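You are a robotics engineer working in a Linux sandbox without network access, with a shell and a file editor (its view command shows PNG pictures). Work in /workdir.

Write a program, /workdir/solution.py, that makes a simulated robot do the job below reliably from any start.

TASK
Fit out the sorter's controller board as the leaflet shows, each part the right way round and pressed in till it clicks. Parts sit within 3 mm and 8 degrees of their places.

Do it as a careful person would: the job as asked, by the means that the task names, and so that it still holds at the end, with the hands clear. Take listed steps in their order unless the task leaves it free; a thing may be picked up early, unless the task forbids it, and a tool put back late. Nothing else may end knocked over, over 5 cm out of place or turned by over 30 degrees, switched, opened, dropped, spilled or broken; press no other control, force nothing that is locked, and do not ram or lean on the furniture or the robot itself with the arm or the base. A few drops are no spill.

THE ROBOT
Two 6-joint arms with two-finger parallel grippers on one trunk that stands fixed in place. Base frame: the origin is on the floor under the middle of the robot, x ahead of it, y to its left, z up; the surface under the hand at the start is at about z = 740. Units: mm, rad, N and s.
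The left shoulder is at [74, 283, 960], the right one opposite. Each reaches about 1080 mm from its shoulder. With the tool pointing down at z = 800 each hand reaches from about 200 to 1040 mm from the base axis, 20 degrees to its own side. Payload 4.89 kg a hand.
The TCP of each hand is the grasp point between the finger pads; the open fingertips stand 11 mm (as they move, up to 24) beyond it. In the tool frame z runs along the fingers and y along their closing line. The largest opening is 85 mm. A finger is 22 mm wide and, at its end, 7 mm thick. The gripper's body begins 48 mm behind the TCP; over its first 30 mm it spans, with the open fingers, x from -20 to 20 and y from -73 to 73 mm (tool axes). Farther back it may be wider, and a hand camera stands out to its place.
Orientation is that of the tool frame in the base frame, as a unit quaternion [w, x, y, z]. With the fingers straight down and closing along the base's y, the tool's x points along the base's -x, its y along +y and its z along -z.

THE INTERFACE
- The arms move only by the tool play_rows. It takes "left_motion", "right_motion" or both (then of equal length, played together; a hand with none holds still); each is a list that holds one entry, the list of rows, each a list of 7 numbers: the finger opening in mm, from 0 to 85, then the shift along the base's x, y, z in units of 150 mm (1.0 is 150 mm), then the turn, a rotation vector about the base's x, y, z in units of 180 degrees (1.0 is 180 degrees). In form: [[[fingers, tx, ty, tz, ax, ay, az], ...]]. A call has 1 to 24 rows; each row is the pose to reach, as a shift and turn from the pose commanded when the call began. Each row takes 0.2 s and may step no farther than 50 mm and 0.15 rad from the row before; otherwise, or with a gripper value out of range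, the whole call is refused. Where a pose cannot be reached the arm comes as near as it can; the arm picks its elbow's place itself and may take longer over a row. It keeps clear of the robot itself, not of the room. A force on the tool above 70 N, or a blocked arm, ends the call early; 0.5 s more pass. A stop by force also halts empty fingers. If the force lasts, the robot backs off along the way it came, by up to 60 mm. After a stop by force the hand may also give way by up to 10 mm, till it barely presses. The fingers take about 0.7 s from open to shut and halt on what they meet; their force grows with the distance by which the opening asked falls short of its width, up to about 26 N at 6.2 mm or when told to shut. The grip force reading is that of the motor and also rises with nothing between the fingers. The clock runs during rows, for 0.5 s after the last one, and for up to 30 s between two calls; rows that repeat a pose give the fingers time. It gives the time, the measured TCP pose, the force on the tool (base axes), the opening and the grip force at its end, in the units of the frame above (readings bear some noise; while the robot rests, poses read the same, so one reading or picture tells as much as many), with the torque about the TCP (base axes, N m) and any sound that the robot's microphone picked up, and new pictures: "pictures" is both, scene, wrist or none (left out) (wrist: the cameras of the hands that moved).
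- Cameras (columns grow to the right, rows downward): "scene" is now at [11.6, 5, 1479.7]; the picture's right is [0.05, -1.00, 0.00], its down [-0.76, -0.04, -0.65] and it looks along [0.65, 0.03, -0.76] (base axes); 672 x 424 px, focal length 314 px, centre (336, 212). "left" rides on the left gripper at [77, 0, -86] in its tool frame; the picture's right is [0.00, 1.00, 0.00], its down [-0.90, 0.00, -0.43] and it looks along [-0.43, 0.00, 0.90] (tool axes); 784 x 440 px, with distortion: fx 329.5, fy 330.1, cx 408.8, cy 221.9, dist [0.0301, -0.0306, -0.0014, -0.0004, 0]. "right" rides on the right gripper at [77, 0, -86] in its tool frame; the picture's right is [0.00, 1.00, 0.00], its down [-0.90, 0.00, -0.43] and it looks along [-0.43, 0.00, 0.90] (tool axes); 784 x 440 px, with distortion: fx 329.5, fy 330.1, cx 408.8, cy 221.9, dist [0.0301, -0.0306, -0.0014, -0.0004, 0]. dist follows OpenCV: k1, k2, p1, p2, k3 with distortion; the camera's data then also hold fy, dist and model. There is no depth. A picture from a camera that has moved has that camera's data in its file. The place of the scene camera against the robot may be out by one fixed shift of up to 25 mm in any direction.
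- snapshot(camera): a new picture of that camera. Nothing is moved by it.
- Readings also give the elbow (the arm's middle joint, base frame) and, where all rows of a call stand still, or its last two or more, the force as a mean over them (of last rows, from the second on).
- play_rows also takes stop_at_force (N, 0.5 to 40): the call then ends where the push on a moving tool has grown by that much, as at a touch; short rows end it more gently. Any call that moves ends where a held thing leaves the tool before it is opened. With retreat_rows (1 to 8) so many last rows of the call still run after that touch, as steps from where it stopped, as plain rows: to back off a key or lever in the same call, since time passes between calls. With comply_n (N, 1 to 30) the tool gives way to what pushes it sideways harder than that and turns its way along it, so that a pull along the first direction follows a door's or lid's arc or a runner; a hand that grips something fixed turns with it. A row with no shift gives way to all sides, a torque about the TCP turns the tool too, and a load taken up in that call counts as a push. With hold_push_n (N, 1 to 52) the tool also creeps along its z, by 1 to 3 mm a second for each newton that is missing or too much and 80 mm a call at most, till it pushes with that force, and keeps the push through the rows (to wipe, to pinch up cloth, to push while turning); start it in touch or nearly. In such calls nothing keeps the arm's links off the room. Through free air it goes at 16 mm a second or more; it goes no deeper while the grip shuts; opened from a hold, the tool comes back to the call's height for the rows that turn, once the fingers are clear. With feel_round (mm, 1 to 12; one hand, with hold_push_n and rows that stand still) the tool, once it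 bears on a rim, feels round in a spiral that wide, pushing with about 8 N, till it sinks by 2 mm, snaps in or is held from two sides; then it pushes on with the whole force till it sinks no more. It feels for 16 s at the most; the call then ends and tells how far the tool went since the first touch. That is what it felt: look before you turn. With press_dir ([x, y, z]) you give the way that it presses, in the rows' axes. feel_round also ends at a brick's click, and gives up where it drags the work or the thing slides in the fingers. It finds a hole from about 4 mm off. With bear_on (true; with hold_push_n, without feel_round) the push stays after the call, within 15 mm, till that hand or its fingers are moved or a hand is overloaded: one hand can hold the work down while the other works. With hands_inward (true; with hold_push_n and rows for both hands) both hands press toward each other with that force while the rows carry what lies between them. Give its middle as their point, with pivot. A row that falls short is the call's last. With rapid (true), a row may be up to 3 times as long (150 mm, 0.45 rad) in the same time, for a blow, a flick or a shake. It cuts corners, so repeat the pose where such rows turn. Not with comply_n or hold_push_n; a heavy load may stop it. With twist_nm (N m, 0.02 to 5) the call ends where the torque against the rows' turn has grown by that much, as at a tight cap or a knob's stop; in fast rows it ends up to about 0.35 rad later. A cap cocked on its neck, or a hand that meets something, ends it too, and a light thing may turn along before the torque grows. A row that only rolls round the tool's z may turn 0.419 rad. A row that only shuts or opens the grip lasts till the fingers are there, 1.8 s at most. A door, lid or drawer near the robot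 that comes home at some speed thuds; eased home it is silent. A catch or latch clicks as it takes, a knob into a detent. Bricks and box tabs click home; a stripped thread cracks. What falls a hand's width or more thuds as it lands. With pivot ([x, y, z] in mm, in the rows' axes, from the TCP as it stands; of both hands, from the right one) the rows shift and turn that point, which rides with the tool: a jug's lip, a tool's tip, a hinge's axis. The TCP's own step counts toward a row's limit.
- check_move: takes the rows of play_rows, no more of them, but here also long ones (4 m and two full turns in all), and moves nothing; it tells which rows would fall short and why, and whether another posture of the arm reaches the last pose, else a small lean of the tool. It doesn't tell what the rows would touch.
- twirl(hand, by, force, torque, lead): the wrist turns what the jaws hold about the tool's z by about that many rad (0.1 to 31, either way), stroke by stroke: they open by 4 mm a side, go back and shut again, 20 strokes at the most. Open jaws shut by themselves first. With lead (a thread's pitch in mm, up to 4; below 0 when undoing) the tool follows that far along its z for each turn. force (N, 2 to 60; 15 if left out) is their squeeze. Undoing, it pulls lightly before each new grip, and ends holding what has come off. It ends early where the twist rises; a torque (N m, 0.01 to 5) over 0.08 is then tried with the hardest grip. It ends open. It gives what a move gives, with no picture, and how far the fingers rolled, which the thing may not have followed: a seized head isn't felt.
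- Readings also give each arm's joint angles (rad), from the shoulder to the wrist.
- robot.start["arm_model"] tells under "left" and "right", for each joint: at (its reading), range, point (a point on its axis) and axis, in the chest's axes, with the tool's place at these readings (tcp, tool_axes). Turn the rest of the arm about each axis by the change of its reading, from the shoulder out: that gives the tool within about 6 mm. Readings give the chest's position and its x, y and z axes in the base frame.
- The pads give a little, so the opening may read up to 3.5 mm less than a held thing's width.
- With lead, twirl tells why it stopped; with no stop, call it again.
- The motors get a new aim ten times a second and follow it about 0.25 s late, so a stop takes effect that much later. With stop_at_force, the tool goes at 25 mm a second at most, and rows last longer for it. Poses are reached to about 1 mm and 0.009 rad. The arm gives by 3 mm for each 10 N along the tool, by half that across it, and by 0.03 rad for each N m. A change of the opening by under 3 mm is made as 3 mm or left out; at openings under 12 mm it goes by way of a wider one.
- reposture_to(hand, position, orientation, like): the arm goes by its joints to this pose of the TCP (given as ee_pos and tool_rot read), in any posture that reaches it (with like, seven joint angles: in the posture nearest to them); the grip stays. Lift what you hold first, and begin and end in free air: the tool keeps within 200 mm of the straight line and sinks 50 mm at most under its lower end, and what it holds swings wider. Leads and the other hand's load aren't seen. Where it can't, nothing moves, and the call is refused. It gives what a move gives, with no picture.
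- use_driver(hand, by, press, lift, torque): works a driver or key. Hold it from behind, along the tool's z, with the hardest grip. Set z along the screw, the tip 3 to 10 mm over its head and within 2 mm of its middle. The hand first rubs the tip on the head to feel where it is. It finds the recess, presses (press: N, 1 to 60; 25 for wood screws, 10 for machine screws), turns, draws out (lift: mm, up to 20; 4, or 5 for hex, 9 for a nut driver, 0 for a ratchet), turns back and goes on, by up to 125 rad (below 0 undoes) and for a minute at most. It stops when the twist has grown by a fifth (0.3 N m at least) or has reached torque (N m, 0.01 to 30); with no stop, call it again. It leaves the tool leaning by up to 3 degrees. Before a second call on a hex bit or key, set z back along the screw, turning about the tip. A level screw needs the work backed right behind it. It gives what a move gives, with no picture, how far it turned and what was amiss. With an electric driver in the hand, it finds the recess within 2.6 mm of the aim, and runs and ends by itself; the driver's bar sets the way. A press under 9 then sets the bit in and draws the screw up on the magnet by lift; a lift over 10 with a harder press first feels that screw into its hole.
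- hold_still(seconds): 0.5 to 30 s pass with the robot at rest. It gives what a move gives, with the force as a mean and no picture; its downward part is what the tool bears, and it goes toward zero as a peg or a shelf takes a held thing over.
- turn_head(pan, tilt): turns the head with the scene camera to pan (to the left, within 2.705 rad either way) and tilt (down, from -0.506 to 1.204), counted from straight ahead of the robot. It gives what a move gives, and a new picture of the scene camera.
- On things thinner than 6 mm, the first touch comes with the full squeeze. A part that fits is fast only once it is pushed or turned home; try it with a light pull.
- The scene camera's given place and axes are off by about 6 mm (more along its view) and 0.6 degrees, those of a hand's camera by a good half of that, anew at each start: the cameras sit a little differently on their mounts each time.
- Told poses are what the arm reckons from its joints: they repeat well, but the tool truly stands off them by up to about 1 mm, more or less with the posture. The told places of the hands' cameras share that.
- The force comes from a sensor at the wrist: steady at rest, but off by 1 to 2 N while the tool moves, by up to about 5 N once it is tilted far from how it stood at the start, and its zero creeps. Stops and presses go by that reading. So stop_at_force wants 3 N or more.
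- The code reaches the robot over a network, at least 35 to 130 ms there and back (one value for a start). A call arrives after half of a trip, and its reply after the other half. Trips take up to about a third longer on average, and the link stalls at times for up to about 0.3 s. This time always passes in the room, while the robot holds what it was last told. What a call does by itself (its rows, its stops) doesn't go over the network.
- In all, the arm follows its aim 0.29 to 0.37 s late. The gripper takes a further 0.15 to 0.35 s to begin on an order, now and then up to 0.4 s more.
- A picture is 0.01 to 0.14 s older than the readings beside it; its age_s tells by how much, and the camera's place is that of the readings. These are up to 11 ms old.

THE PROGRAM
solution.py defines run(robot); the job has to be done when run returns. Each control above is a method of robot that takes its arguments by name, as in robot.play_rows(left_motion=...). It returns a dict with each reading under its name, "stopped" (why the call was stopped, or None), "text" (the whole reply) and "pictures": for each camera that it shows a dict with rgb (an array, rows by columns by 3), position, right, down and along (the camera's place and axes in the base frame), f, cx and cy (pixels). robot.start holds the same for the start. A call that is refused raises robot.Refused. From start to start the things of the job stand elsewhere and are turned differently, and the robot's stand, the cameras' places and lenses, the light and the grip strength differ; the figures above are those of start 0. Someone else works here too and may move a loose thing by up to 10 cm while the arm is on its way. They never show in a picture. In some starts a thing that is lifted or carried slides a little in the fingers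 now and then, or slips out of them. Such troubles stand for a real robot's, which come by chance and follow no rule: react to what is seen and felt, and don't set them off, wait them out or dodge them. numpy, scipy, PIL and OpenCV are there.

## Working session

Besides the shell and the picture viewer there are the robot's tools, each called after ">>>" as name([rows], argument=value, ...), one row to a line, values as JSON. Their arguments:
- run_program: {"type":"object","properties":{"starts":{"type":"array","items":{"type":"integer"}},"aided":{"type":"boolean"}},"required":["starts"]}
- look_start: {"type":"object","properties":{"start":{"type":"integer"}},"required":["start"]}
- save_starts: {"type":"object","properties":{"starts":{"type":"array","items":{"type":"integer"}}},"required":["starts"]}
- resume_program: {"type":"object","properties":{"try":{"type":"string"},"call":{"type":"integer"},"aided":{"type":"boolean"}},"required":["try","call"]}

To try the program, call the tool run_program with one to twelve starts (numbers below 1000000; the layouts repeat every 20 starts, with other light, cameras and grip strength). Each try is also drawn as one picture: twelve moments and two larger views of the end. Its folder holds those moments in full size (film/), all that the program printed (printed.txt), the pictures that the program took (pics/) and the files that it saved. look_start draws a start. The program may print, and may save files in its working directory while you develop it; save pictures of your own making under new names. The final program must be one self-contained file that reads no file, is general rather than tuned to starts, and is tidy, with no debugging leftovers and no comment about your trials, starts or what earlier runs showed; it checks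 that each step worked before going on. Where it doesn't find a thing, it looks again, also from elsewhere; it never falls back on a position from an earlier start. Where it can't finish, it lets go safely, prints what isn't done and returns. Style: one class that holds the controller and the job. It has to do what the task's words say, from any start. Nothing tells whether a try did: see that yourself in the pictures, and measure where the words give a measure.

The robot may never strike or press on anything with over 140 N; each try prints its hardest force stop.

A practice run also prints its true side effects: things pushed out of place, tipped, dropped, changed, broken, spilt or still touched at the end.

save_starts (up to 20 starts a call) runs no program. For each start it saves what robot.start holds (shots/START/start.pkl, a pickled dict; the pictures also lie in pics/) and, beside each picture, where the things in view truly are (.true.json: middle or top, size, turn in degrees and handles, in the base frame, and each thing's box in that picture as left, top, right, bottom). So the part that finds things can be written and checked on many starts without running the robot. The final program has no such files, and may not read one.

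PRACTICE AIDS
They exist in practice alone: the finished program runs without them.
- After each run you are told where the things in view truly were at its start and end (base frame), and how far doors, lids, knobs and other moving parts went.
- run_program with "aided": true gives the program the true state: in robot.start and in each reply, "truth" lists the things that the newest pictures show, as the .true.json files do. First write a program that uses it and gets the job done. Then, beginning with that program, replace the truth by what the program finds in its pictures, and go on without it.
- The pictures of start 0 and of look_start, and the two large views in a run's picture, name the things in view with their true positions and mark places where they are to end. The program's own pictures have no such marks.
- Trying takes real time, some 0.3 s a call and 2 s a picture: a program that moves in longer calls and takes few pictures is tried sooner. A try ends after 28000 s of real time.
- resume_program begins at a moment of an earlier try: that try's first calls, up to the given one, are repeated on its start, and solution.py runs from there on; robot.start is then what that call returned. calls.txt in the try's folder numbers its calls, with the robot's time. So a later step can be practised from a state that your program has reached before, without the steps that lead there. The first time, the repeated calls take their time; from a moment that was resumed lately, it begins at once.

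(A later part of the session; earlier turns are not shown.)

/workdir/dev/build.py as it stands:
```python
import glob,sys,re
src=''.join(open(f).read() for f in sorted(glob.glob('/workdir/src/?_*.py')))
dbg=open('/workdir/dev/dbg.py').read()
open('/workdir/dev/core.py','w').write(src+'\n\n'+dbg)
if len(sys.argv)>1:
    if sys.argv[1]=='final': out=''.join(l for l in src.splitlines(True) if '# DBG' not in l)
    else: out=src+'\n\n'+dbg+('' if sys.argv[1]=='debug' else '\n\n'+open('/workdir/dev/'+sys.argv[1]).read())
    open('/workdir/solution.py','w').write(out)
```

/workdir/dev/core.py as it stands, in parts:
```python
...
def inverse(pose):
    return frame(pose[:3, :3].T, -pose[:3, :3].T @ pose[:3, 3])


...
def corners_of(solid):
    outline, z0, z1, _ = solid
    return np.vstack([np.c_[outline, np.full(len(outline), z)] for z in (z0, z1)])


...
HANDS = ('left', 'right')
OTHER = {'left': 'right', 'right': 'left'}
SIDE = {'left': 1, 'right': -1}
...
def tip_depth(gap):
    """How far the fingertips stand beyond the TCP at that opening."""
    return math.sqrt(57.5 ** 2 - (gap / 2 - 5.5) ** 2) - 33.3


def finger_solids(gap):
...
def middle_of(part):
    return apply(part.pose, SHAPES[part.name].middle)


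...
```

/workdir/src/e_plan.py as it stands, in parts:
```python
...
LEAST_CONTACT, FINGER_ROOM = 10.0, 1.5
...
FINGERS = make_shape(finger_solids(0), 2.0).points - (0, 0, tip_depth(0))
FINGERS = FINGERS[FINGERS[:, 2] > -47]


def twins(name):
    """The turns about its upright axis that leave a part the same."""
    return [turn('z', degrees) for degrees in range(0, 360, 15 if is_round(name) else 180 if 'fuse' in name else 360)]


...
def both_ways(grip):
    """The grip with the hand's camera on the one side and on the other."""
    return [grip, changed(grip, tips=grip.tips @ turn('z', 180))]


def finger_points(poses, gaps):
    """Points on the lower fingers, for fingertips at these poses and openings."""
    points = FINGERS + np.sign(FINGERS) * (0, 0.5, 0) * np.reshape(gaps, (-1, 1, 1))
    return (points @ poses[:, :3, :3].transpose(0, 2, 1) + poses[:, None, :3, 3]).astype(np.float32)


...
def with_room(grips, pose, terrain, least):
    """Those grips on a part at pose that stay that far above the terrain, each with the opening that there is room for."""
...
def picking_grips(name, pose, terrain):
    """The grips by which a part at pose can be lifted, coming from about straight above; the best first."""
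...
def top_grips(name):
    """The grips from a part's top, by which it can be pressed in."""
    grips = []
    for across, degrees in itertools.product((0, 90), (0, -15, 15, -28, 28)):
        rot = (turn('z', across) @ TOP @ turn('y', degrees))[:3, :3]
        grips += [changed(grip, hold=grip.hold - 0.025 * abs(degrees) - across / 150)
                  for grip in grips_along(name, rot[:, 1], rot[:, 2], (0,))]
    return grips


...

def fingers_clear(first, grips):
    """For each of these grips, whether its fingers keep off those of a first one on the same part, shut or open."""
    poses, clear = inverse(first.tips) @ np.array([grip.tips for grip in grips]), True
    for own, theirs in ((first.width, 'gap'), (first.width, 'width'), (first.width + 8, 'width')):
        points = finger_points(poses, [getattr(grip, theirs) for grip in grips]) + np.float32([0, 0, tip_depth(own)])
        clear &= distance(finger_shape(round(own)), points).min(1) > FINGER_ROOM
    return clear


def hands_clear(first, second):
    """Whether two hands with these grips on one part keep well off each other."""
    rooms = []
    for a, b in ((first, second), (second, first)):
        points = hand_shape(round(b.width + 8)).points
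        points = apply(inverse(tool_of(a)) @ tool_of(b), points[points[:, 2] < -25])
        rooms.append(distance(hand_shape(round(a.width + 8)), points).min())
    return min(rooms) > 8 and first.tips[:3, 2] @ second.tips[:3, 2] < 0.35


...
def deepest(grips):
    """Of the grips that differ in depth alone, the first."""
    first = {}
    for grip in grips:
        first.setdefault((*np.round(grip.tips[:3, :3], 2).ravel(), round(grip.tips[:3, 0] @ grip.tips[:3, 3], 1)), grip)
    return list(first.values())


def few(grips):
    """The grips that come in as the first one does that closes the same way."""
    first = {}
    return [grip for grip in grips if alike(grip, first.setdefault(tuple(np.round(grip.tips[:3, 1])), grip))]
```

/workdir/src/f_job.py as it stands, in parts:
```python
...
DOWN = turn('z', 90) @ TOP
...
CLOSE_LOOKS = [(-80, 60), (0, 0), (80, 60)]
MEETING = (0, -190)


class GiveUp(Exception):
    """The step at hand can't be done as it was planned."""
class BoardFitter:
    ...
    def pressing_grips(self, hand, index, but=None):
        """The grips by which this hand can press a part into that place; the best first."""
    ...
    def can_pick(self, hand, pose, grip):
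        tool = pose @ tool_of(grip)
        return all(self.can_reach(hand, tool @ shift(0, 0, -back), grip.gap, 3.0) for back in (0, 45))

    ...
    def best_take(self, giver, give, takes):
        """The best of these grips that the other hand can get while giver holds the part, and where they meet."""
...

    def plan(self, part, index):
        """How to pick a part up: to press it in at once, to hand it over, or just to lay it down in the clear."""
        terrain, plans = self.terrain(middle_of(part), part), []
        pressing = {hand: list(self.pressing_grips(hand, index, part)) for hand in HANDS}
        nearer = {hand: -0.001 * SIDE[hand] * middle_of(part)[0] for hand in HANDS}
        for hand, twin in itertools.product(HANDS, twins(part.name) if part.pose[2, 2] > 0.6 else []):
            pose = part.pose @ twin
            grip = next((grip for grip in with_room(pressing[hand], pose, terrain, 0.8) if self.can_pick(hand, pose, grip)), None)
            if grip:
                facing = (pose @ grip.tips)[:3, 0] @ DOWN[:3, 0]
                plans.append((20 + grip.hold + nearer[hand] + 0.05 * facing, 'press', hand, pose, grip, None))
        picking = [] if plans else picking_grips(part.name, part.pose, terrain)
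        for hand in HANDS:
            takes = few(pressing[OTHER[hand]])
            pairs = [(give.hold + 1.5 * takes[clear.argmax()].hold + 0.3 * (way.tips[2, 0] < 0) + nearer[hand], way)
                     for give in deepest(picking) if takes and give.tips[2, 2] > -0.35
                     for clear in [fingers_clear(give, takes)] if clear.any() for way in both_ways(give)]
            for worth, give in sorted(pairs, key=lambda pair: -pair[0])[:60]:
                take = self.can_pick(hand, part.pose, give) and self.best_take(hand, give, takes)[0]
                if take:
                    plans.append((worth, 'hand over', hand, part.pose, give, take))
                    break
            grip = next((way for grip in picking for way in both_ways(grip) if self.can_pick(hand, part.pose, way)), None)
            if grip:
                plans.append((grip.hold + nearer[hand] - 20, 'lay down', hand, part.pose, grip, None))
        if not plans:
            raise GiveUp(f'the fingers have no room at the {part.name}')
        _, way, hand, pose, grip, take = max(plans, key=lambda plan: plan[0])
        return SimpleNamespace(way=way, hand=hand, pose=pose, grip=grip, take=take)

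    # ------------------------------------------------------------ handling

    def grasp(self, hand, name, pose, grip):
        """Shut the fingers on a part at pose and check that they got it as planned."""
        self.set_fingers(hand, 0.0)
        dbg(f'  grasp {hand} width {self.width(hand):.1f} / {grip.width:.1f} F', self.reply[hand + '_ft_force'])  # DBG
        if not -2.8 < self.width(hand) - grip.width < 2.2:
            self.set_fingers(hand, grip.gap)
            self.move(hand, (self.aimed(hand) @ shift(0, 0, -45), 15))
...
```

```bash
cd /workdir; python - <<'E'
import re
p='src/e_plan.py'; s=open(p).read()
old=s[s.index('def fingers_clear'):s.index('def hands_clear')]
new='''def fingers_clear(first, grips):
    """For each of these grips, whether its fingers keep off those of a first one on the same part, shut or open."""
    poses, clear = inverse(first.tips) @ np.array([grip.tips for grip in grips]), True
    for own, theirs in ((first.width, 'gap'), (first.width, 'width'), (first.width + 8, 'width')):
        x, y, z = np.moveaxis(finger_points(poses, [getattr(grip, theirs) for grip in grips]), -1, 0)
        x, y = abs(x), abs(y) - np.float32(own / 2)
        for low, high in FINGER_BLOCKS:
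            outside = np.max([x - high[0], low[1] - y, y - high[1], low[2] - z, z - high[2]], axis=0)
            clear &= outside.min(1) > FINGER_ROOM
    return clear


'''
s=s.replace(old,new)
s=s.replace("FINGERS = FINGERS[FINGERS[:, 2] > -47]\n","FINGERS = FINGERS[FINGERS[:, 2] > -47]\nFINGER_BLOCKS = np.float32([corners_of(solid)[[0, 6]] - (0, 0, tip_depth(0)) for solid in finger_solids(0)[4:]])\n")
s=s.replace("across / 150","across / 100")
open(p,'w').write(s)
p='src/f_job.py'; s=open(p).read()
old=s[s.index('    def plan(self'):s.index('    # ------------------------------------------------------------ handling')]
new='''    def plan_press(self, part, pressing, terrain):
        """Plans that pick an upright part by its top, to press it in at once."""
        for hand, twin in itertools.product(HANDS, twins(part.name) if part.pose[2, 2] > 0.6 else []):
            pose = part.pose @ twin
            for grip in with_room(pressing[hand], pose, terrain, 0.8):
                if self.can_pick(hand, pose, grip):
                    facing = (pose @ grip.tips)[:3, 0] @ DOWN[:3, 0]
                    yield SimpleNamespace(way='press', hand=hand, pose=pose, grip=grip, take=None,
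                                          worth=grip.hold + 0.05 * facing)
                    break

    def plan_handover(self, part, pressing, picking):
        """Plans that pick a part so that the other hand can take it by its top."""
        for hand in HANDS:
            takes, best = few(pressing[OTHER[hand]]), -math.inf
            for grip in deepest(picking) if takes else []:
                if grip.hold + 1.5 * takes[0].hold + 0.3 < best + 0.1:
                    break
                clear = fingers_clear(grip, takes) & (grip.tips[2, 2] > -0.35)
                for give in both_ways(grip) if clear.any() else []:
                    worth = give.hold + 0.3 * (give.tips[2, 0] < 0)
                    if worth + 1.5 * takes[clear.argmax()].hold > best and self.can_pick(hand, part.pose, give):
                        take, _ = self.best_take(hand, give, list(itertools.compress(takes, clear)))
                        if take:
                            best = max(best, worth + 1.5 * take.hold)
                            yield SimpleNamespace(way='hand over', hand=hand, pose=part.pose, grip=give, take=take,
                                                  worth=worth + 1.5 * take.hold)

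    def plan_shift(self, part, picking):
        """Plans that pick a part in any way, to lay it down in the clear."""
        for hand in HANDS:
            for grip in (way for grip in picking for way in both_ways(grip)):
                if self.can_pick(hand, part.pose, grip):
                    yield SimpleNamespace(way='lay down', hand=hand, pose=part.pose, grip=grip, take=None, worth=grip.hold)
                    break

    def plan(self, part, index):
        """How to pick a part up: to press it in at once, to hand it over, or just to lay it down in the clear."""
        def best(plans):
            return max(plans, key=lambda plan: plan.worth - 0.001 * SIDE[plan.hand] * part.pose[0, 3], default=None)

        terrain = self.terrain(middle_of(part), part)
        pressing = {hand: list(self.pressing_grips(hand, index, part)) for hand in HANDS}
        press = best(self.plan_press(part, pressing, terrain))
        if press:
            return press
        picking = picking_grips(part.name, part.pose, terrain)
        handover, aside = best(self.plan_handover(part, pressing, picking)), best(self.plan_shift(part, picking))
        if not aside:
            raise GiveUp(f'the fingers have no room at the {part.name}')
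        cramped = part.pose[1, 3] > FRONT and handover and handover.grip.hold < min(2.2, aside.grip.hold - 1)
        return aside if cramped or not handover else handover

'''
s=s.replace(old,new).replace("MEETING = (0, -190)\n","MEETING, FRONT = (0, -190), -145\n")
open(p,'w').write(s)
E
python dev/build.py; cd dev; (OMP_NUM_THREADS=1 python q1.py 0 1 2 3 4 5 6 7 8 9 > q1a.txt 2>&1 &) ; time OMP_NUM_THREADS=1 python q1.py 10 11 12 13 14 15 16 17 18 19 > q1b.txt 2>&1; sleep 5; cat q1a.txt q1b.txt | sed 's/array//g' | cut -c1-170
```

```text
0 red fuse [ 322. -110.    3.] hand over right h2.3 lean1 gap29 room0.6 [ 0.  -1.1 -5.1] cam-1 ('4.4', ([-0.,  0.,  9.]), ([0., 1., 0.])) 0.5s
0 purple fuse [193.  38.   2.] the fingers have no room at the purple fuse
1 blue relay [-353.   56.    5.] hand over left h4.8 lean21 gap34 room1.9 [ 0.  -2.8  1.9] cam-1 ('5.1', ([-0. ,  0. , 14.9]), ([0., 1., 0.])) 1.8s
1 yellow fuse [-248.   41.    3.] lay down left h3.1 lean0 gap30 room0.8 [0.  2.1 8.4] cam1 None 0.3s
1 purple fuse [209. -53.   2.] lay down right h3.1 lean0 gap30 room0.9 [ 0.  1. 10.] cam1 None 0.3s
1 short plug [345. -27.   4.] hand over right h3.2 lean21 gap25 room1.8 [ 0.  -4.  -7.1] cam-1 ('5.1', ([-0. , -1.5,  5.3]), ([ 0., -1.,  0.])) 1.0s
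1 medium plug [-156.  -60.    6.] hand over left h3.8 lean1 gap26 room2.1 [ 0.  -4.7 -1.6] cam-1 ('3.7', ([-0. , -1.5, 13.3]), ([0., 1., 0.])) 0.8s
2 yellow fuse [-298.  -18.    3.] lay down left h3.4 lean1 gap30 room0.8 [0.  1.7 7. ] cam1 None 0.3s
2 purple fuse [206. 104.   3.] the fingers have no room at the purple fuse
2 medium plug [-160.  -45.    5.] lay down left h5.2 lean1 gap30 room1.7 [ 0.  -4.9  4.7] cam-1 None 1.1s
3 display [-205.   10.   10.] press left h3.6 lean0 gap39 room2.1 [-0.   0.   3.5] cam-0 None 0.1s
3 processor [200.  10.  12.] press right h4.0 lean0 gap36 room2.1 [-0.   0.   2.8] cam-0 None 0.1s
3 driver [-353.  156.    2.] hand over left h2.8 lean0 gap29 room8.1 [ 0.   0.3 -5. ] cam-1 ('4.2', ([-0.,  0., 11.]), ([0., 1., 0.])) 1.2s
3 driver [298.  58.   9.] hand over right h2.9 lean1 gap31 room4.7 [ 0.   0.6 -4.7] cam-1 ('4.2', ([-0.,  0., 11.]), ([0., 1., 0.])) 0.6s
3 blue relay [-170.  135.    9.] hand over left h5.1 lean1 gap34 room1.9 [ 0.  -7.1  0.5] cam-1 ('5.2', ([-0. ,  0. , 12.9]), ([0., 1., 0.])) 1.6s
3 orange relay [-105.  124.    9.] hand over left h5.1 lean1 gap34 room1.9 [ 0.  -6.6  0.3] cam-1 ('5.2', ([-0. ,  0. , 13.9]), ([0., 1., 0.])) 1.1s
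3 blue relay [ 232. -106.   10.] hand over right h4.8 lean1 gap34 room2.2 [0.  0.9 3.4] cam-1 ('5.0', ([-0. ,  0. , 15.9]), ([0., 1., 0.])) 1.4s
3 orange relay [-289.  -86.   10.] hand over left h4.5 lean1 gap34 room2.2 [0. 2. 2.] cam-1 ('5.1', ([-0. ,  0. , 14.9]), ([0., 1., 0.])) 1.3s
3 yellow fuse [-333.  -39.    2.] lay down left h3.3 lean2 gap30 room0.8 [ 0.  -1.3  6.9] cam-1 None 0.4s
3 red fuse [299. 121.   2.] hand over right h2.4 lean1 gap29 room0.9 [ 0.  -0.1 -3.5] cam-1 ('4.3', ([-0.,  0., 10.]), ([0., 1., 0.])) 0.3s
3 purple fuse [185. -65.  15.] press right h5.1 lean0 gap16 room2.6 [0. 0. 2.] cam-0 None 0.1s
3 short plug [-278.   87.    5.] lay down left h4.1 lean2 gap33 room1.6 [ 1.5 -3.9  4.6] cam-0 None 0.7s
3 long plug [ 68. 157.   5.] hand over right h5.2 lean0 gap35 room1.8 [ 0.  -5.   4.6] cam1 ('5.3', ([ 0. , -1.5,  2.3]), ([0., 1., 0.])) 0.7s
3 short plug [351. 102.   1.] lay down right h4.0 lean16 gap33 room1.8 [-0.4 -2.5  4.6] cam0 None 1.0s
3 medium plug [-185.  -34.    6.] hand over left h3.0 lean1 gap26 room2.3 [ 0.  -3.4 -5.9] cam-1 ('5.2', ([-0. , -1.5,  7.3]), ([0., 1., 0.])) 0.8s
3 knob [129. 133.   7.] press right h3.6 lean1 gap30 room8.6 [-0.  0. 10.] cam-0 None 0.3s
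3 buzzer [187. 112.   9.] press right h4.3 lean1 gap27 room7.4 [0. 0. 2.] cam-0 None 0.6s
4 short plug [-194. -100.    5.] lay down left h5.1 lean1 gap25 room2.3 [ 0.  -4.5  7.5] cam-1 None 0.9s
5 yellow fuse [-238.   11.    3.] hand over left h1.3 lean0 gap24 room0.7 [ 0.   0.4 -5. ] cam-1 ('4.4', ([-0.,  0.,  9.]), ([0., 1., 0.])) 0.3s
5 long plug [210. 145.   6.] hand over right h2.5 lean0 gap31 room1.3 [0.  2.2 6.2] cam-1 ('5.3', ([ 0. , -1.5,  2.3]), ([ 0., -1.,  0.])) 1.2s
5 short plug [-308.  -88.    6.] lay down left h4.7 lean0 gap25 room1.8 [ 0.  -6.  15.1] cam-1 None 0.8s
5 buzzer [191. 113.   8.] lay down right h4.4 lean2 gap27 room2.0 [ 5.2 -0.   4.6] cam-1 None 0.6s
6 yellow fuse [-299.   53.    3.] the fingers have no room at the yellow fuse
7 yellow fuse [-323.  -38.    2.] hand over left h1.3 lean2 gap24 room0.4 [ 0.  -0.3 -5. ] cam-1 ('4.4', ([-0.,  0.,  9.]), ([0., 1., 0.])) 0.3s
7 red fuse [ 325. -127.   -1.] the fingers have no room at the red fuse
7 purple fuse [164. -49.   3.] lay down right h3.1 lean0 gap30 room0.7 [ 0.   2.5 15.9] cam1 None 0.3s
8 driver [380. 119.   4.] hand over right h2.6 lean23 gap29 room6.9 [ 0.  -0.4 -2.9] cam-1 ('4.2', ([-0.,  0., 11.]), ([0., 1., 0.])) 1.2s
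8 blue relay [-308.  187.    5.] lay down left h4.6 lean14 gap33 room11.2 [ 0.7 -3.7 11.4] cam0 None 2.8s
8 blue relay [355.   5.   6.] hand over right h4.8 lean21 gap34 room1.5 [ 0.  -4.1  2. ] cam-1 ('5.1', ([-0. ,  0. , 14.9]), ([0., 1., 0.])) 2.1s
8 purple fuse [174.  54.   2.] lay down right h2.9 lean0 gap30 room1.6 [0.  0.1 4. ] cam-1 None 0.3s
9 driver [-350.   80.    5.] hand over left h2.6 lean30 gap31 room4.4 [ 0.   2.8 -4.9] cam-1 ('4.2', ([-0.,  0., 11.]), ([0., 1., 0.])) 0.9s
9 orange relay [-186.   84.   17.] press left h4.5 lean29 gap30 room4.1 [-1.2  0.  10.2] cam-0 None 0.1s
9 orange relay [-215.   76.   15.] press left h5.4 lean30 gap30 room4.1 [0.  0.  1.9] cam-0 None 0.2s
9 yellow fuse [-190.  -97.    2.] lay down left h3.1 lean0 gap30 room0.9 [0.  0.7 5.5] cam1 None 0.4s
9 purple fuse [174. -25.   3.] lay down right h3.6 lean0 gap30 room0.9 [ 0.  -1.9  5.4] cam1 None 0.4s
9 medium plug [-162.  -64.    5.] lay down left h5.1 lean1 gap30 room2.2 [ 0.  -4.6  7.5] cam-1 None 0.8s
Counter({'hand over': 102, 'press': 44, 'lay down': 16})
10 blue relay [-342.   51.    9.] hand over left h4.8 lean21 gap34 room1.7 [ 0.  -5.9  2.7] cam-1 ('5.2', ([-0. ,  0. , 13.9]), ([0., 1., 0.])) 4.2s
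10 purple fuse [200. 113.   2.] lay down right h3.3 lean0 gap30 room1.9 [ 0.  -0.7  5.5] cam-1 None 0.5s
10 short plug [-331.  -44.    5.] lay down left h4.9 lean1 gap25 room1.6 [ 0.  -5.  12.1] cam-1 None 1.1s
10 medium plug [-208.  -48.    5.] hand over left h3.0 lean0 gap26 room0.4 [ 0.  -4.9 -6. ] cam-1 ('5.1', ([-0. , -1.5,  8.3]), ([0., 1., 0.])) 0.8s
11 blue relay [-350.  176.    5.] hand over left h4.7 lean22 gap34 room2.1 [ 0.  -2.1  2. ] cam-1 ('5.1', ([-0. ,  0. , 14.9]), ([0., 1., 0.])) 1.8s
11 red fuse [233. -93.   3.] lay down right h3.5 lean1 gap30 room1.0 [0.  2.  8.4] cam1 None 0.4s
11 purple fuse [153.  51.   2.] lay down right h3.2 lean1 gap30 room0.5 [0.  1.  3.9] cam1 None 0.3s
11 medium plug [-159.  -47.    5.] lay down left h4.9 lean1 gap33 room2.4 [-0.  -3.9  4.6] cam0 None 0.9s
12 yellow fuse [-369.   35.   -5.] lay down left h2.0 lean6 gap25 room0.6 [ 0.  -0.2  5.5] cam1 None 0.3s
12 long plug [281.  60.   5.] hand over right h2.8 lean30 gap35 room0.6 [0.  1.4 4.8] cam-1 ('5.3', ([ 0. , -1.5,  2.3]), ([0., 1., 0.])) 0.7s
12 medium plug [-207.  -54.    6.] lay down left h4.7 lean4 gap33 room1.7 [-3.  -3.9  4.6] cam-0 None 0.9s
13 long plug [260.  13.   6.] hand over right h3.4 lean30 gap35 room2.6 [ 0.   1.8 18. ] cam-1 ('5.3', ([ 0. , -1.5,  2.3]), ([0., 1., 0.])) 1.0s
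14 blue relay [245. 185.   4.] lay down right h5.2 lean1 gap34 room2.4 [ 0.  -1.3  7.3] cam-1 None 2.7s
14 yellow fuse [-287.  144.    3.] hand over left h2.3 lean4 gap29 room0.9 [ 0.   0.4 -5.1] cam-1 ('4.4', ([-0.,  0.,  9.]), ([0., 1., 0.])) 0.4s
14 red fuse [265.  -7.   3.] hand over right h2.1 lean5 gap29 room0.8 [ 0.   0.1 -3.5] cam-1 ('4.3', ([-0.,  0., 10.]), ([0., 1., 0.])) 0.3s
14 purple fuse [ 96. 115.   2.] lay down right h2.9 lean1 gap30 room0.5 [0.  1.1 5.4] cam1 None 0.4s
14 medium plug [-158.  -62.    6.] lay down left h4.5 lean1 gap33 room2.4 [-1.5 -4.9  4.6] cam0 None 0.8s
15 blue relay [349. -85.   5.] hand over right h4.3 lean29 gap34 room2.0 [ 0.  -0.1  2. ] cam-1 ('5.1', ([-0. ,  0. , 14.9]), ([ 0., -1.,  0.])) 1.8s
15 yellow fuse [-245.  135.    3.] lay down left h3.4 lean3 gap30 room0.5 [0.  1.4 5.4] cam1 None 0.4s
15 red fuse [313. -22.   2.] lay down right h2.7 lean0 gap30 room0.9 [ 0.  -0.4 11.5] cam-1 None 0.4s
15 purple fuse [194. -43.   3.] the fingers have no room at the purple fuse
15 long plug [328. 175.   3.] hand over right h3.5 lean30 gap31 room0.7 [ 0.  -1.1  6.2] cam-1 ('5.3', ([ 0. , -1.5,  2.3]), ([ 0., -1.,  0.])) 1.3s
15 short plug [-346.   10.    4.] hand over left h3.3 lean30 gap25 room1.7 [ 0.  -9.9 -5. ] cam-1 ('5.1', ([-0. , -1.5,  5.3]), ([0., 1., 0.])) 3.1s
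16 orange relay [-353.    9.    4.] press left h4.0 lean48 gap34 room1.7 [-0.  -0.  15.9] cam-0 None 0.1s
16 yellow fuse [-190. -100.    2.] the fingers have no room at the yellow fuse
16 short plug [-273.    2.    5.] lay down left h4.6 lean1 gap33 room1.7 [-1.5 -4.9  4.6] cam0 None 0.9s
16 short plug [249.  56.   5.] lay down right h4.5 lean2 gap33 room2.1 [-0.  -4.   4.6] cam0 None 0.8s
17 yellow fuse [-327.  -95.    2.] lay down left h2.3 lean4 gap30 room0.7 [ 0.  -0.7 17.5] cam-1 None 0.4s
17 purple fuse [211.  41.   3.] lay down right h2.7 lean0 gap30 room1.4 [ 0.   1.9 17.4] cam1 None 0.3s
17 short plug [-351.  -44.    0.] hand over left h2.8 lean26 gap25 room0.5 [ 0.  -1.1 -7.4] cam-1 ('5.1', ([-0. , -1.5,  5.3]), ([0., 1., 0.])) 1.2s
17 medium plug [-157.  -42.    6.] hand over left h3.8 lean0 gap26 room1.7 [ 0.  -5.  -1.6] cam-1 ('4.1', ([-0. , -1.5, 12.3]), ([0., 1., 0.])) 0.8s
18 red fuse [ 145. -108.    2.] hand over right h2.3 lean2 gap29 room1.0 [ 0.   0.2 -3.5] cam-1 ('4.1', ([-0.,  0., 11.]), ([0., 1., 0.])) 0.4s
18 purple fuse [195. -32.   2.] hand over right h1.4 lean0 gap24 room0.8 [ 0.   0.3 -2. ] cam-1 ('3.8', ([-0.,  0., 12.]), ([0., 1., 0.])) 0.3s
19 driver [356. 157.   3.] hand over right h2.8 lean31 gap32 room1.9 [ 0.  -6.9 -2.1] cam-1 ('4.2', ([-0.,  0., 11.]), ([ 0., -1.,  0.])) 1.2s
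19 medium plug [-210.  -31.    5.] hand over left h3.2 lean1 gap26 room1.8 [ 0.  -3.5 -4.4] cam-1 ('4.9', ([-0. , -1.5,  9.3]), ([0., 1., 0.])) 0.8s
Counter({'hand over': 103, 'press': 47, 'lay down': 16})
real	2m25.456s
user	2m18.505s
sys	0m5.151s
```

```bash
cd /workdir; python dev/build.py debug
```

```text
(no output)
```

>>> run_program(starts=[3,4])

```text
start 3: the program ran to its end; ended at 1808 s after 680 calls; force stops 3, the hardest at 70 N; side effects: none; picture: runs/011_start3/film.png
truly, at the start (base frame, mm): blue relay middle [730.0, 280.0, 758.0], turned -151.0 degrees; orange relay middle [509.0, 399.0, 758.0], turned -174.0 degrees; blue relay middle [489.0, -122.0, 758.0], turned -52.0 degrees; orange relay middle [719.0, 215.0, 758.0], turned 139.0 degrees; yellow fuse middle [556.0, 443.0, 750.0], turned 73.0 degrees; red fuse middle [716.0, -189.0, 750.0], turned -118.0 degrees; purple fuse middle [530.0, -75.0, 762.0], turned -90.0 degrees; red driver board middle [751.0, 463.0, 751.0], turned -179.0 degrees; red driver board middle [654.0, -188.0, 758.0], turned 179.0 degrees; processor board middle [605.0, -90.0, 760.0], turned -90.0 degrees; display board middle [605.0, 315.0, 759.0], turned -90.0 degrees; short terminal plug middle [682.0, 388.0, 754.0], turned -90.0 degrees; long terminal plug middle [752.0, 42.0, 754.0], turned -101.0 degrees; short terminal plug middle [698.0, -242.0, 750.0], turned 113.0 degrees; medium terminal plug middle [562.0, 295.0, 754.0], turned -140.0 degrees; black buzzer middle [707.0, -77.0, 758.0], turned -143.0 degrees
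truly, at the end (base frame, mm): blue relay middle [648.0, 214.0, 778.0], turned -90.0 degrees; orange relay middle [648.0, 89.0, 778.0], turned -90.0 degrees; blue relay middle [648.0, 131.0, 778.0], turned -90.0 degrees; orange relay middle [720.0, 215.0, 758.0], turned 139.0 degrees; yellow fuse middle [656.0, 1.0, 774.0], turned -90.0 degrees; red fuse middle [624.0, 0.0, 774.0], turned -90.0 degrees; purple fuse middle [592.0, 1.0, 774.0], turned 90.0 degrees; red driver board middle [598.0, 39.0, 776.0], turned -90.0 degrees; red driver board middle [598.0, 80.0, 776.0], turned -90.0 degrees; processor board middle [598.0, 201.0, 772.0], turned -90.0 degrees; display board middle [598.0, 132.0, 772.0], turned -90.0 degrees; short terminal plug middle [546.0, 125.0, 775.0], turned -90.0 degrees; long terminal plug middle [379.0, 40.0, 746.0], turned 90.0 degrees; short terminal plug middle [546.0, 214.0, 775.0], turned -90.0 degrees; medium terminal plug middle [546.0, 80.0, 775.0], turned -89.0 degrees; black buzzer middle [648.0, 44.0, 773.0], turned 131.0 degrees
orange relay: a hand did not get where it was sent
orange relay: a hand did not get where it was sent
orange relay: a hand did not get where it was sent
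orange relay: a hand did not get where it was sent
red fuse: the red fuse slipped out of the fingers
short plug: the short plug slipped out of the fingers
long plug: the long plug lies badly in the fingers
long plug: the long plug lies badly in the fingers
long plug: the long plug lies badly in the fingers
long plug: the long plug lies badly in the fingers
knob: a hand did not get where it was sent
knob: a hand did not get where it was sent
knob: a hand did not get where it was sent
knob: a hand did not get where it was sent
Not done: ['orange relay', 'long plug', 'knob']

start 4: the program ran to its end; ended at 1809 s after 673 calls; force stops 0; side effects: none; picture: runs/011_start4/film.png
truly, at the start (base frame, mm): blue relay middle [653.0, 473.0, 750.0], turned -138.0 degrees; orange relay middle [592.0, 474.0, 750.0], turned 36.0 degrees; blue relay middle [737.0, -289.0, 754.0], turned -110.0 degrees; orange relay middle [758.0, 206.0, 758.0], turned 134.0 degrees; yellow fuse middle [796.0, 421.0, 750.0], turned -70.0 degrees; red fuse middle [785.0, -34.0, 750.0], turned 94.0 degrees; purple fuse middle [609.0, -58.0, 750.0], turned -93.0 degrees; red driver board middle [579.0, 330.0, 758.0], turned -93.0 degrees; red driver board middle [746.0, -167.0, 758.0], turned -77.0 degrees; processor board middle [655.0, -90.0, 760.0], turned -90.0 degrees; display board middle [643.0, 289.0, 757.0], turned -113.0 degrees; short terminal plug middle [546.0, 303.0, 754.0], turned -137.0 degrees; long terminal plug middle [682.0, -284.0, 749.0], turned -19.0 degrees; short terminal plug middle [609.0, -164.0, 754.0], turned -46.0 degrees; medium terminal plug middle [580.0, 295.0, 762.0], turned 0.0 degrees; black buzzer middle [730.0, -75.0,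 761.0], turned -90.0 degrees
truly, at the end (base frame, mm): blue relay middle [698.0, 215.0, 778.0], turned -91.0 degrees; orange relay middle [698.0, 173.0, 778.0], turned -91.0 degrees; blue relay middle [698.0, 130.0, 778.0], turned -90.0 degrees; orange relay middle [698.0, 88.0, 778.0], turned -89.0 degrees; yellow fuse middle [706.0, 0.0, 774.0], turned 90.0 degrees; red fuse middle [674.0, 1.0, 774.0], turned -90.0 degrees; purple fuse middle [510.0, 81.0, 742.0], turned 179.0 degrees; red driver board middle [648.0, 80.0, 776.0], turned -90.0 degrees; red driver board middle [648.0, 39.0, 777.0], turned -90.0 degrees; processor board middle [648.0, 201.0, 772.0], turned -90.0 degrees; display board middle [648.0, 132.0, 771.0], turned -90.0 degrees; short terminal plug middle [430.0, 180.0, 746.0], turned 90.0 degrees; long terminal plug middle [428.0, -30.0, 746.0], turned 90.0 degrees; short terminal plug middle [609.0, -164.0, 754.0], turned -46.0 degrees; medium terminal plug middle [430.0, 320.0, 751.0], turned 0.0 degrees; black buzzer middle [474.0, -100.0, 750.0], turned 29.0 degrees
yellow fuse: a hand did not get where it was sent
purple fuse: the purple fuse slipped out of the fingers
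purple fuse: the fingers did not get the purple fuse as planned
purple fuse: the fingers have no room at the purple fuse
purple fuse: the fingers have no room at the purple fuse
knob: a hand did not get where it was sent
knob: a hand did not get where it was sent
knob: a move was refused: row 1 steps farther than a row can; nothing moved
knob: a hand did not get where it was sent
buzzer: the buzzer slipped out of the fingers
buzzer: a hand did not get where it was sent
buzzer: no buzzer was found
buzzer: the fingers have no room at the buzzer
Not done: ['purple fuse', 'short plug', 'long plug', 'short plug', 'medium plug', 'knob', 'buzzer']
```

```bash
cd /workdir; cut -c1-230 runs/011_start3/log.txt | grep -v '^      \[' | head -230
```

```text
== 0 display t=39
  near [-205.   10.   11.] [('display', 0.89, [-205.0, 10.0, 11.0]), ('medium plug', 0.63, [-185.0, -34.0, 5.0]), ('knob', 0.57, [-199.0, 9.0, 21.0])]
  plan lay down left hold 2.4 gap 39 tips [-17.9   0.    4.9] [ 0.26  0.   -0.97] None
  pre 0.87 [ 0.  -0.2 -0.2]
  down arrived True short -0.2 room 4.2 F [0.5, -0.1, 0.9]
  grasp left width 28.9 / 29.0 F [0.6, 0.0, 1.0]
   stop stopped in row 9 (left hand): the force on the tool changed by as much as was asked; the commanded pose now lies on the row's line, as far along as the tool got heard None
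== 0 display t=104
  near [ -70. -199.    3.] [('display', 0.85, [-70.0, -202.0, 1.0])]
  plan press left hold 3.7 gap 39 tips [0.  0.  1.5] [ 0.  0. -1.] None
  pre 0.90 [ 0.   0.2 -0.2]
  down arrived True short 0.4 room 8.3 F [0.3, 0.3, 0.4]
  grasp left width 28.9 / 29.0 F [0.0, 0.2, 0.5]
  held left display q 0.45 moved [-0.3  0.   0.3  1.  -0.2  0.5]
  aim board 0.79 [-0.2  -0.2   0.31  0.01] wide 0.53 781 [ 4.9  0.1 -5.7 -1.6 -7.6 -1.1] near 0.64 795 [ 0.  -0.   0.  -0.   0.  -0.1]
  first 3.8 F [-2.9, 1.0, 11.7] [0.7 0.1]
   stop None heard snap
  push -6 -0.7 F [-2.7, 1.0, 13.8] True
  check height 0.0 q 0.87
== 1 processor t=146
  near [200.  10.  12.] [('processor', 0.79, [200.0, 10.0, 12.0]), ('blue relay', 0.35, [192.0, 9.0, 22.0])]
  plan lay down right hold 1.4 gap 36 tips [18.5  0.   7.4] [-0.5   0.   -0.86] None
  pre 0.35 [-0.5 -0.2  0.1]
  down arrived True short -0.1 room 1.1 F [1.0, -1.9, 0.5]
  grasp right width 25.9 / 26.0 F [0.8, -1.5, 1.0]
   stop stopped in row 9 (right hand): the force on the tool changed by as much as was asked; the commanded pose now lies on the row's line, as far along as the tool got heard None
== 1 processor t=180
  near [  70. -228.   11.] [('processor', 0.66, [70.0, -220.0, 2.0]), ('knob', 0.31, [70.0, -206.0, 4.0])]
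  plan press right hold 4.1 gap 36 tips [0.  0.  1.8] [ 0.  0. -1.] None
  pre 0.74 [ 0.2 -0.  -0.1]
  down arrived True short 0.4 room 9.0 F [-0.2, 0.4, -0.7]
  grasp right width 25.9 / 26.0 F [0.2, 0.1, -0.7]
  held right processor q 0.63 moved [-0.  -0.1 -0.2  0.1  0.2  0.1]
  aim board 0.74 [-0.2   0.05  0.09  0.04] wide 0.68 1401 [ 1.   0.3 -1.5  0.2 -1.2 -0.3] near 0.67 1380 [-0.1  0.1 -0.1 -0.  -0.  -0. ]
   stop stopped in row 10 (right hand): the force on the tool changed by as much as was asked; the commanded pose now lies on the row's line, as far along as the tool got heard None
  first 5.7 F [-0.4, 0.8, 1.0] [-0.3  0.1]
   stop stopped in row 4 (right hand): it sank and bears again, or is held from two sides; the commanded pose is now the measured one heard snap
  felt -0.4 F [-0.1, 0.6, 1.9] [-0.2 -0.1] clock: 231.8
left_ee_pos: [420.1, 399.5, 947.5]
left_tool_rot: [0.0, 0.002, 1.0, 0.002]
left_ft_force: [-0.4, 0.0, 0.4]
left_mean force: [-0.43, -0.18, 0.4]
left_torque: [-0.01, -0.07, 0.0]
left_width: 49.6
left_grip_force: 0.1
left_joint angles: [-0.321, -0.269, 0.0, 2.318, 2.049, 1.574, -0.325]
le
  push -6 -0.4 F [-2.3, -1.7, 11.9] True
  check height 0.0 q 0.81
== 2 driver t=238
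  near [298.  58.  10.] [('driver', 0.71, [298.0, 59.0, 9.0]), ('red fuse', 0.64, [299.0, 121.0, 2.0]), ('short plug', 0.61, [352.0, 102.0, 1.0]), ('yellow fuse', 0.5, [308.0, 61.0, 11.0])]
  plan lay down right hold 2.1 gap 32 tips [ 0.   6.4 17.3] [ 0.   -0.93  0.38] None
  pre 0.58 [-0.1  0.2  0. ]
  down arrived True short -0.2 room 1.1 F [-0.1, 0.7, -0.2]
  grasp right width 21.8 / 22.0 F [-0.1, 1.4, -0.2]
   stop stopped in row 9 (right hand): the force on the tool changed by as much as was asked; the commanded pose now lies on the row's line, as far along as the tool got heard None
== 2 driver t=270
  near [ 210. -226.    1.] [('driver', 0.63, [210.0, -226.0, 2.0])]
  plan hand over right hold 3.2 gap 32 tips [ 0.  -7.7  0.4] [ 0.   -0.99  0.13] (np.float64(3.9), array([-0.,  0., 13.]))
  pre 0.74 [-0.   0.1 -0. ]
  down arrived True short 0.3 room 1.9 F [2.5, 0.8, 0.2]
  grasp right width 21.8 / 22.0 F [3.2, 0.5, 0.2]
  held right driver q 0.50 moved [-0.  -0.2  0.7 -5.3  0.6  0.1]
  take True [-0.  0. 12.] [0.5 0.  0.9]
  grasp left width 10.4 / 11.0 F [2.2, 1.2, 2.3]
  held left driver q 0.53 moved [-0.2  0.7 -0.8  2.6 -2.2 -0.6]
  aim board 0.78 [-0.61  0.01  0.2   0.03] wide 0.65 476 [ 2.2 -0.6 -4.3 -1.9  1.4  1.7] near 0.63 448 [-0.2 -0.1 -0.1 -0.1 -0.   0.1]
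   stop stopped in row 10 (left hand): the force on the tool changed by as much as was asked; the commanded pose now lies on the row's line, as far along as the tool got heard None
  first 6.9 F [-0.1, 0.3, 2.7] [0.2 1.2]
   stop stopped in row 4 (left hand): it sank and bears again, or is held from two sides; the commanded pose is now the measured one heard snap
  felt -0.3 F [0.0, 0.3, 2.8] [-0.6  0.2] clock: 327.3
left_ee_pos: [597.8, 79.4, 806.0]
left_tool_rot: [-0.026, 0.705, 0.708, 0.004]
left_ft_force: [0.0, 0.3, 2.8]
left_mean force: [0.63, 0.57, 10.08]
left_torque: [-0.02, -0.16, -0.01]
left_width: 10.0
left_grip_force: 29.2
left_joint angles: [0.363, 0.6, 0.0, 1.691, 2.246, 1.599, -1.203]

  push -6 -0.0 F [-6.3, 2.1, 14.8] True
  check height 0.0 q 0.61
== 3 driver t=335
  near [-353.  156.    2.] [('driver', 0.73, [-353.0, 156.0, 3.0]), ('knob', 0.37, [-384.0, 136.0, 4.0]), ('knob', 0.33, [-408.0, 125.0, 1.0])]
  plan hand over left hold 3.2 gap 32 tips [ 0.  -3.1  3.6] [ 0.   -0.89  0.46] (np.float64(3.9), array([-0.,  0., 13.]))
  pre 0.72 [-0.3  0.3  0.1]
  down arrived True short -0.1 room 1.6 F [-0.7, 0.1, 1.1]
  grasp left width 21.8 / 22.0 F [-0.5, -0.1, 0.6]
  held left driver q 0.55 moved [-0.2 -0.2 -0.1 -4.6 -0.4 -1.5]
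  take True [-0.  0. 15.] [ 0.5 -0.1  0.3]
  grasp right width 10.0 / 11.0 F [-0.1, -3.9, 0.9]
  held right driver q 0.51 moved [ 0.3  0.9  0.3  2.7 -1.2 -0.4]
  aim board 0.76 [-0.15  0.13  0.05 -0.02] wide 0.47 344 [-0.8 -0.2 -0.7  0.1  2.8 -1. ] near 0.45 299 [-0.1  0.  -0.1  0.  -0.   0. ]
   stop stopped in row 10 (right hand): the force on the tool changed by as much as was asked; the commanded pose now lies on the row's line, as far along as the tool got heard None
  first 5.9 F [0.7, 0.9, 1.3] [0.2 0.1]
   stop stopped in row 4 (right hand): it sank and bears again, or is held from two sides; the commanded pose is now the measured one heard snap
  felt -1.8 F [0.0, 1.0, 0.2] [1.5 0.2] clock: 400.7
left_ee_pos: [419.8, 400.3, 948.6]
left_tool_rot: [0.0, 0.002, 1.0, -0.001]
left_ft_force: [0.1, -0.6, 0.8]
left_mean force: [-0.02, -0.44, 0.76]
left_torque: [0.09, 0.0, -0.01]
left_width: 30.0
left_grip_force: 0.0
left_joint angles: [-0.326, -0.272, 0.0, 2.316, 2.044, 1.569, -0.332]
l
  push -6 -1.8 F [-1.2, 0.2, 8.6] True
  check height -1.0 q 0.56
== 4 blue relay t=407
  near [-170.  135.    9.] [('blue relay', 0.75, [-170.0, 135.0, 10.0])]
  plan hand over left hold 5.1 gap 34 tips [ 0.  -7.6 -1.2] [ 0.   -1.   -0.02] (np.float64(5.2), array([-0. ,  0. , 11.9]))
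  pre 0.83 [-0.2  0.2 -0.1]
  down arrived True short 0.3 room 1.6 F [-0.5, 0.2, 0.8]
  grasp left width 24.1 / 23.8 F [-0.5, 0.3, 0.8]
  held left blue relay q 0.54 moved [ 0.2  0.4  0.5  5.9 -0.5 -0.2]
  take True [-0.   0.  10.9] [-0.3 -0.3 -0.2]
  grasp right width 20.0 / 19.8 F [-0.6, -3.0, 1.3]
  held right blue relay q 0.70 moved [-0.2  0.1  0.5 -0.3  0.7  0.2]
  aim board 0.71 [-0.28  0.21 -0.05  0.  ] wide 0.75 860 [ 1.5 -0.8 -4.6 -2.   3.1 -0.3] near 0.74 817 [-0.4 -0.1 -0.2  0.   0.1  0.1]
  first 4.4 F [-2.5, -2.5, 10.9] [0.1 0.1]
   stop None heard snap
  push -6 0.3 F [-2.2, -1.8, 12.3] True
  check height 0.0 q 1.00
== 5 orange relay t=467
  near [-289.  -86.   10.] [('yellow fuse', 0.85, [-333.0, -39.0, 2.0]), ('orange relay', 0.82, [-289.0, -86.0, 10.0]), ('knob', 0.39, [-313.0, -107.0, 10.0]), ('knob', 0.35, [-284.0, -107.0, 10.0])]
  plan hand over right hold 3.3 gap 33 tips [-12.2   6.8  11.4] [-0.26 -0.97  0.  ] (np.float64(2.0), array([-0. , -5.5, 18.2]))
   short {'right': array([79.1,  5.4])} clock: 487.1
left_ee_pos: [419.7, 402.6, 947.6]
left_tool_rot: [0.003, 0.001, 1.0, -0.01]
left_ft_force: [-3.0, 10.7, -1.2]
left_torque: [-0.62, -0.22, -0.08]
left_width: 39.2
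left_grip_force: 0.0
lef
   short {'right': array([78.8,  5.2])} clock: 488.8
left_ee_pos: [418.8, 400.7, 946.2]
left_tool_rot: [0.006, 0.005, 1.0, -0.001]
left_ft_force: [-5.8, 4.5, -4.8]
left_torque: [0.01, -0.35, -0.31]
left_width: 39.2
left_grip_force: 0.1
left
   short {'right': array([78.8,  5. ])} clock: 490.4
left_ee_pos: [418.8, 400.4, 946.1]
left_tool_rot: [0.006, 0.006, 1.0, 0.0]
left_ft_force: [-6.7, 3.7, -5.6]
left_torque: [0.05, -0.44, -0.35]
left_width: 39.2
left_grip_force: 0.1
left_jo
== 5 orange relay t=491
   short {'right': array([76.5,  4. ])} clock: 496.2
left_ee_pos: [420.1, 399.9, 952.5]
left_tool_rot: [0.002, 0.0, 1.0, -0.002]
left_ft_force: [-0.3, -0.4, 0.2]
left_torque: [0.04, -0.05, 0.0]
left_width: 40.0
left_grip_force: 0.0
left_joi
   stop stopped in row 8 (left hand): the force on the tool passed its limit at 70 N (the readings are from after the stop); the commanded pose is now the measured one heard None
   short {'left': array([74.5,  0.6])} clock: 499.6
left_ee_pos: [544.9, 469.6, 774.7]
left_tool_rot: [-0.008, 0.002, 1.0, -0.003]
left_ft_force: [-2.2, -0.4, 6.5]
left_torque: [-0.13, -0.05, -0.03]
left_width: 40.0
left_grip_force: 0.5
le
  near [-289.  -86.   10.] [('yellow fuse', 0.88, [-333.0, -39.0, 2.0]), ('orange relay', 0.82, [-289.0, -86.0, 10.0]), ('knob', 0.38, [-282.0, -106.0, 10.0]), ('knob', 0.36, [-306.0, -110.0, 9.0])]
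  plan hand over right hold 3.2 gap 33 tips [-2.8  6.6 11.4] [-0.27 -0.96  0.  ] (np.float64(2.0), array([-0. , -5.5, 18.2]))
   short {'right': array([80. ,  6.2])} clock: 514.4
left_ee_pos: [420.5, 404.6, 946.6]
left_tool_rot: [-0.001, -0.004, 1.0, -0.017]
left_ft_force: [-0.8, 17.8, -1.5]
left_torque: [-1.1, -0.07, 0.19]
left_width: 38.9
left_grip_force: 0.1
le
   short {'right': array([79.9,  6.2])} clock: 516.0
left_ee_pos: [419.3, 404.0, 945.1]
left_tool_rot: [-0.002, -0.002, 1.0, -0.013]
left_ft_force: [-3.3, 16.6, -5.7]
left_torque: [-0.83, -0.17, 0.01]
left_width: 38.9
left_grip_force: 0.1
l
   short {'right': array([80.,  6.])} clock: 517.7
left_ee_pos: [419.0, 404.3, 944.9]
left_tool_rot: [-0.001, -0.002, 1.0, -0.01]
left_ft_force: [-3.7, 16.1, -5.3]
left_torque: [-0.8, -0.21, 0.0]
left_width: 38.9
left_grip_force: 0.1
left
== 5 orange relay t=519
   short {'right': array([76.7,  3.8])} clock: 523.3
left_ee_pos: [420.4, 399.8, 950.5]
left_tool_rot: [-0.002, -0.001, 1.0, 0.0]
left_ft_force: [-0.3, 0.0, 0.7]
left_torque: [-0.01, -0.04, -0.01]
left_width: 40.0
left_grip_force: 0.1
left_
   stop stopped in row 7 (left hand): the force on the tool passed its limit at 70 N (the readings are from after the stop); the commanded pose is now the measured one heard None
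   short {'left': array([75.1,  0.6])} clock: 526.6
left_ee_pos: [542.8, 468.0, 775.1]
left_tool_rot: [-0.009, -0.001, 1.0, -0.001]
left_ft_force: [-0.3, -0.1, 1.1]
left_torque: [0.02, -0.04, 0.01]
left_width: 40.0
left_grip_force: 0.0
lef
  near [-289.  -86.   10.] [('yellow fuse', 0.85, [-333.0, -39.0, 2.0]), ('orange relay', 0.82, [-289.0, -86.0, 10.0]), ('knob', 0.4, [-311.0, -107.0, 10.0]), ('knob', 0.36, [-280.0, -106.0, 10.0])]
  plan hand over right hold 3.3 gap 33 tips [-12.1   6.9  11.4] [-0.26 -0.97  0.  ] (np.float64(2.0), array([-0. , -5.5, 18.2]))
   short {'right': array([79.1,  5.4])} clock: 542.2
left_ee_pos: [419.5, 402.9, 947.2]
left_tool_rot: [0.004, 0.002, 1.0, -0.008]
left_ft_force: [-3.9, 11.0, -0.6]
left_torque: [-0.71, -0.31, -0.11]
left_width: 39.2
left_grip_force: 0.0
le
   short {'right': array([79.3,  4.7])} clock: 543.8
left_ee_pos: [418.9, 400.4, 944.9]
left_tool_rot: [0.003, 0.004, 1.0, 0.0]
left_ft_force: [-6.2, 4.0, -5.0]
left_torque: [0.02, -0.42, -0.32]
left_width: 39.2
left_grip_force: 0.0
left_jo
```

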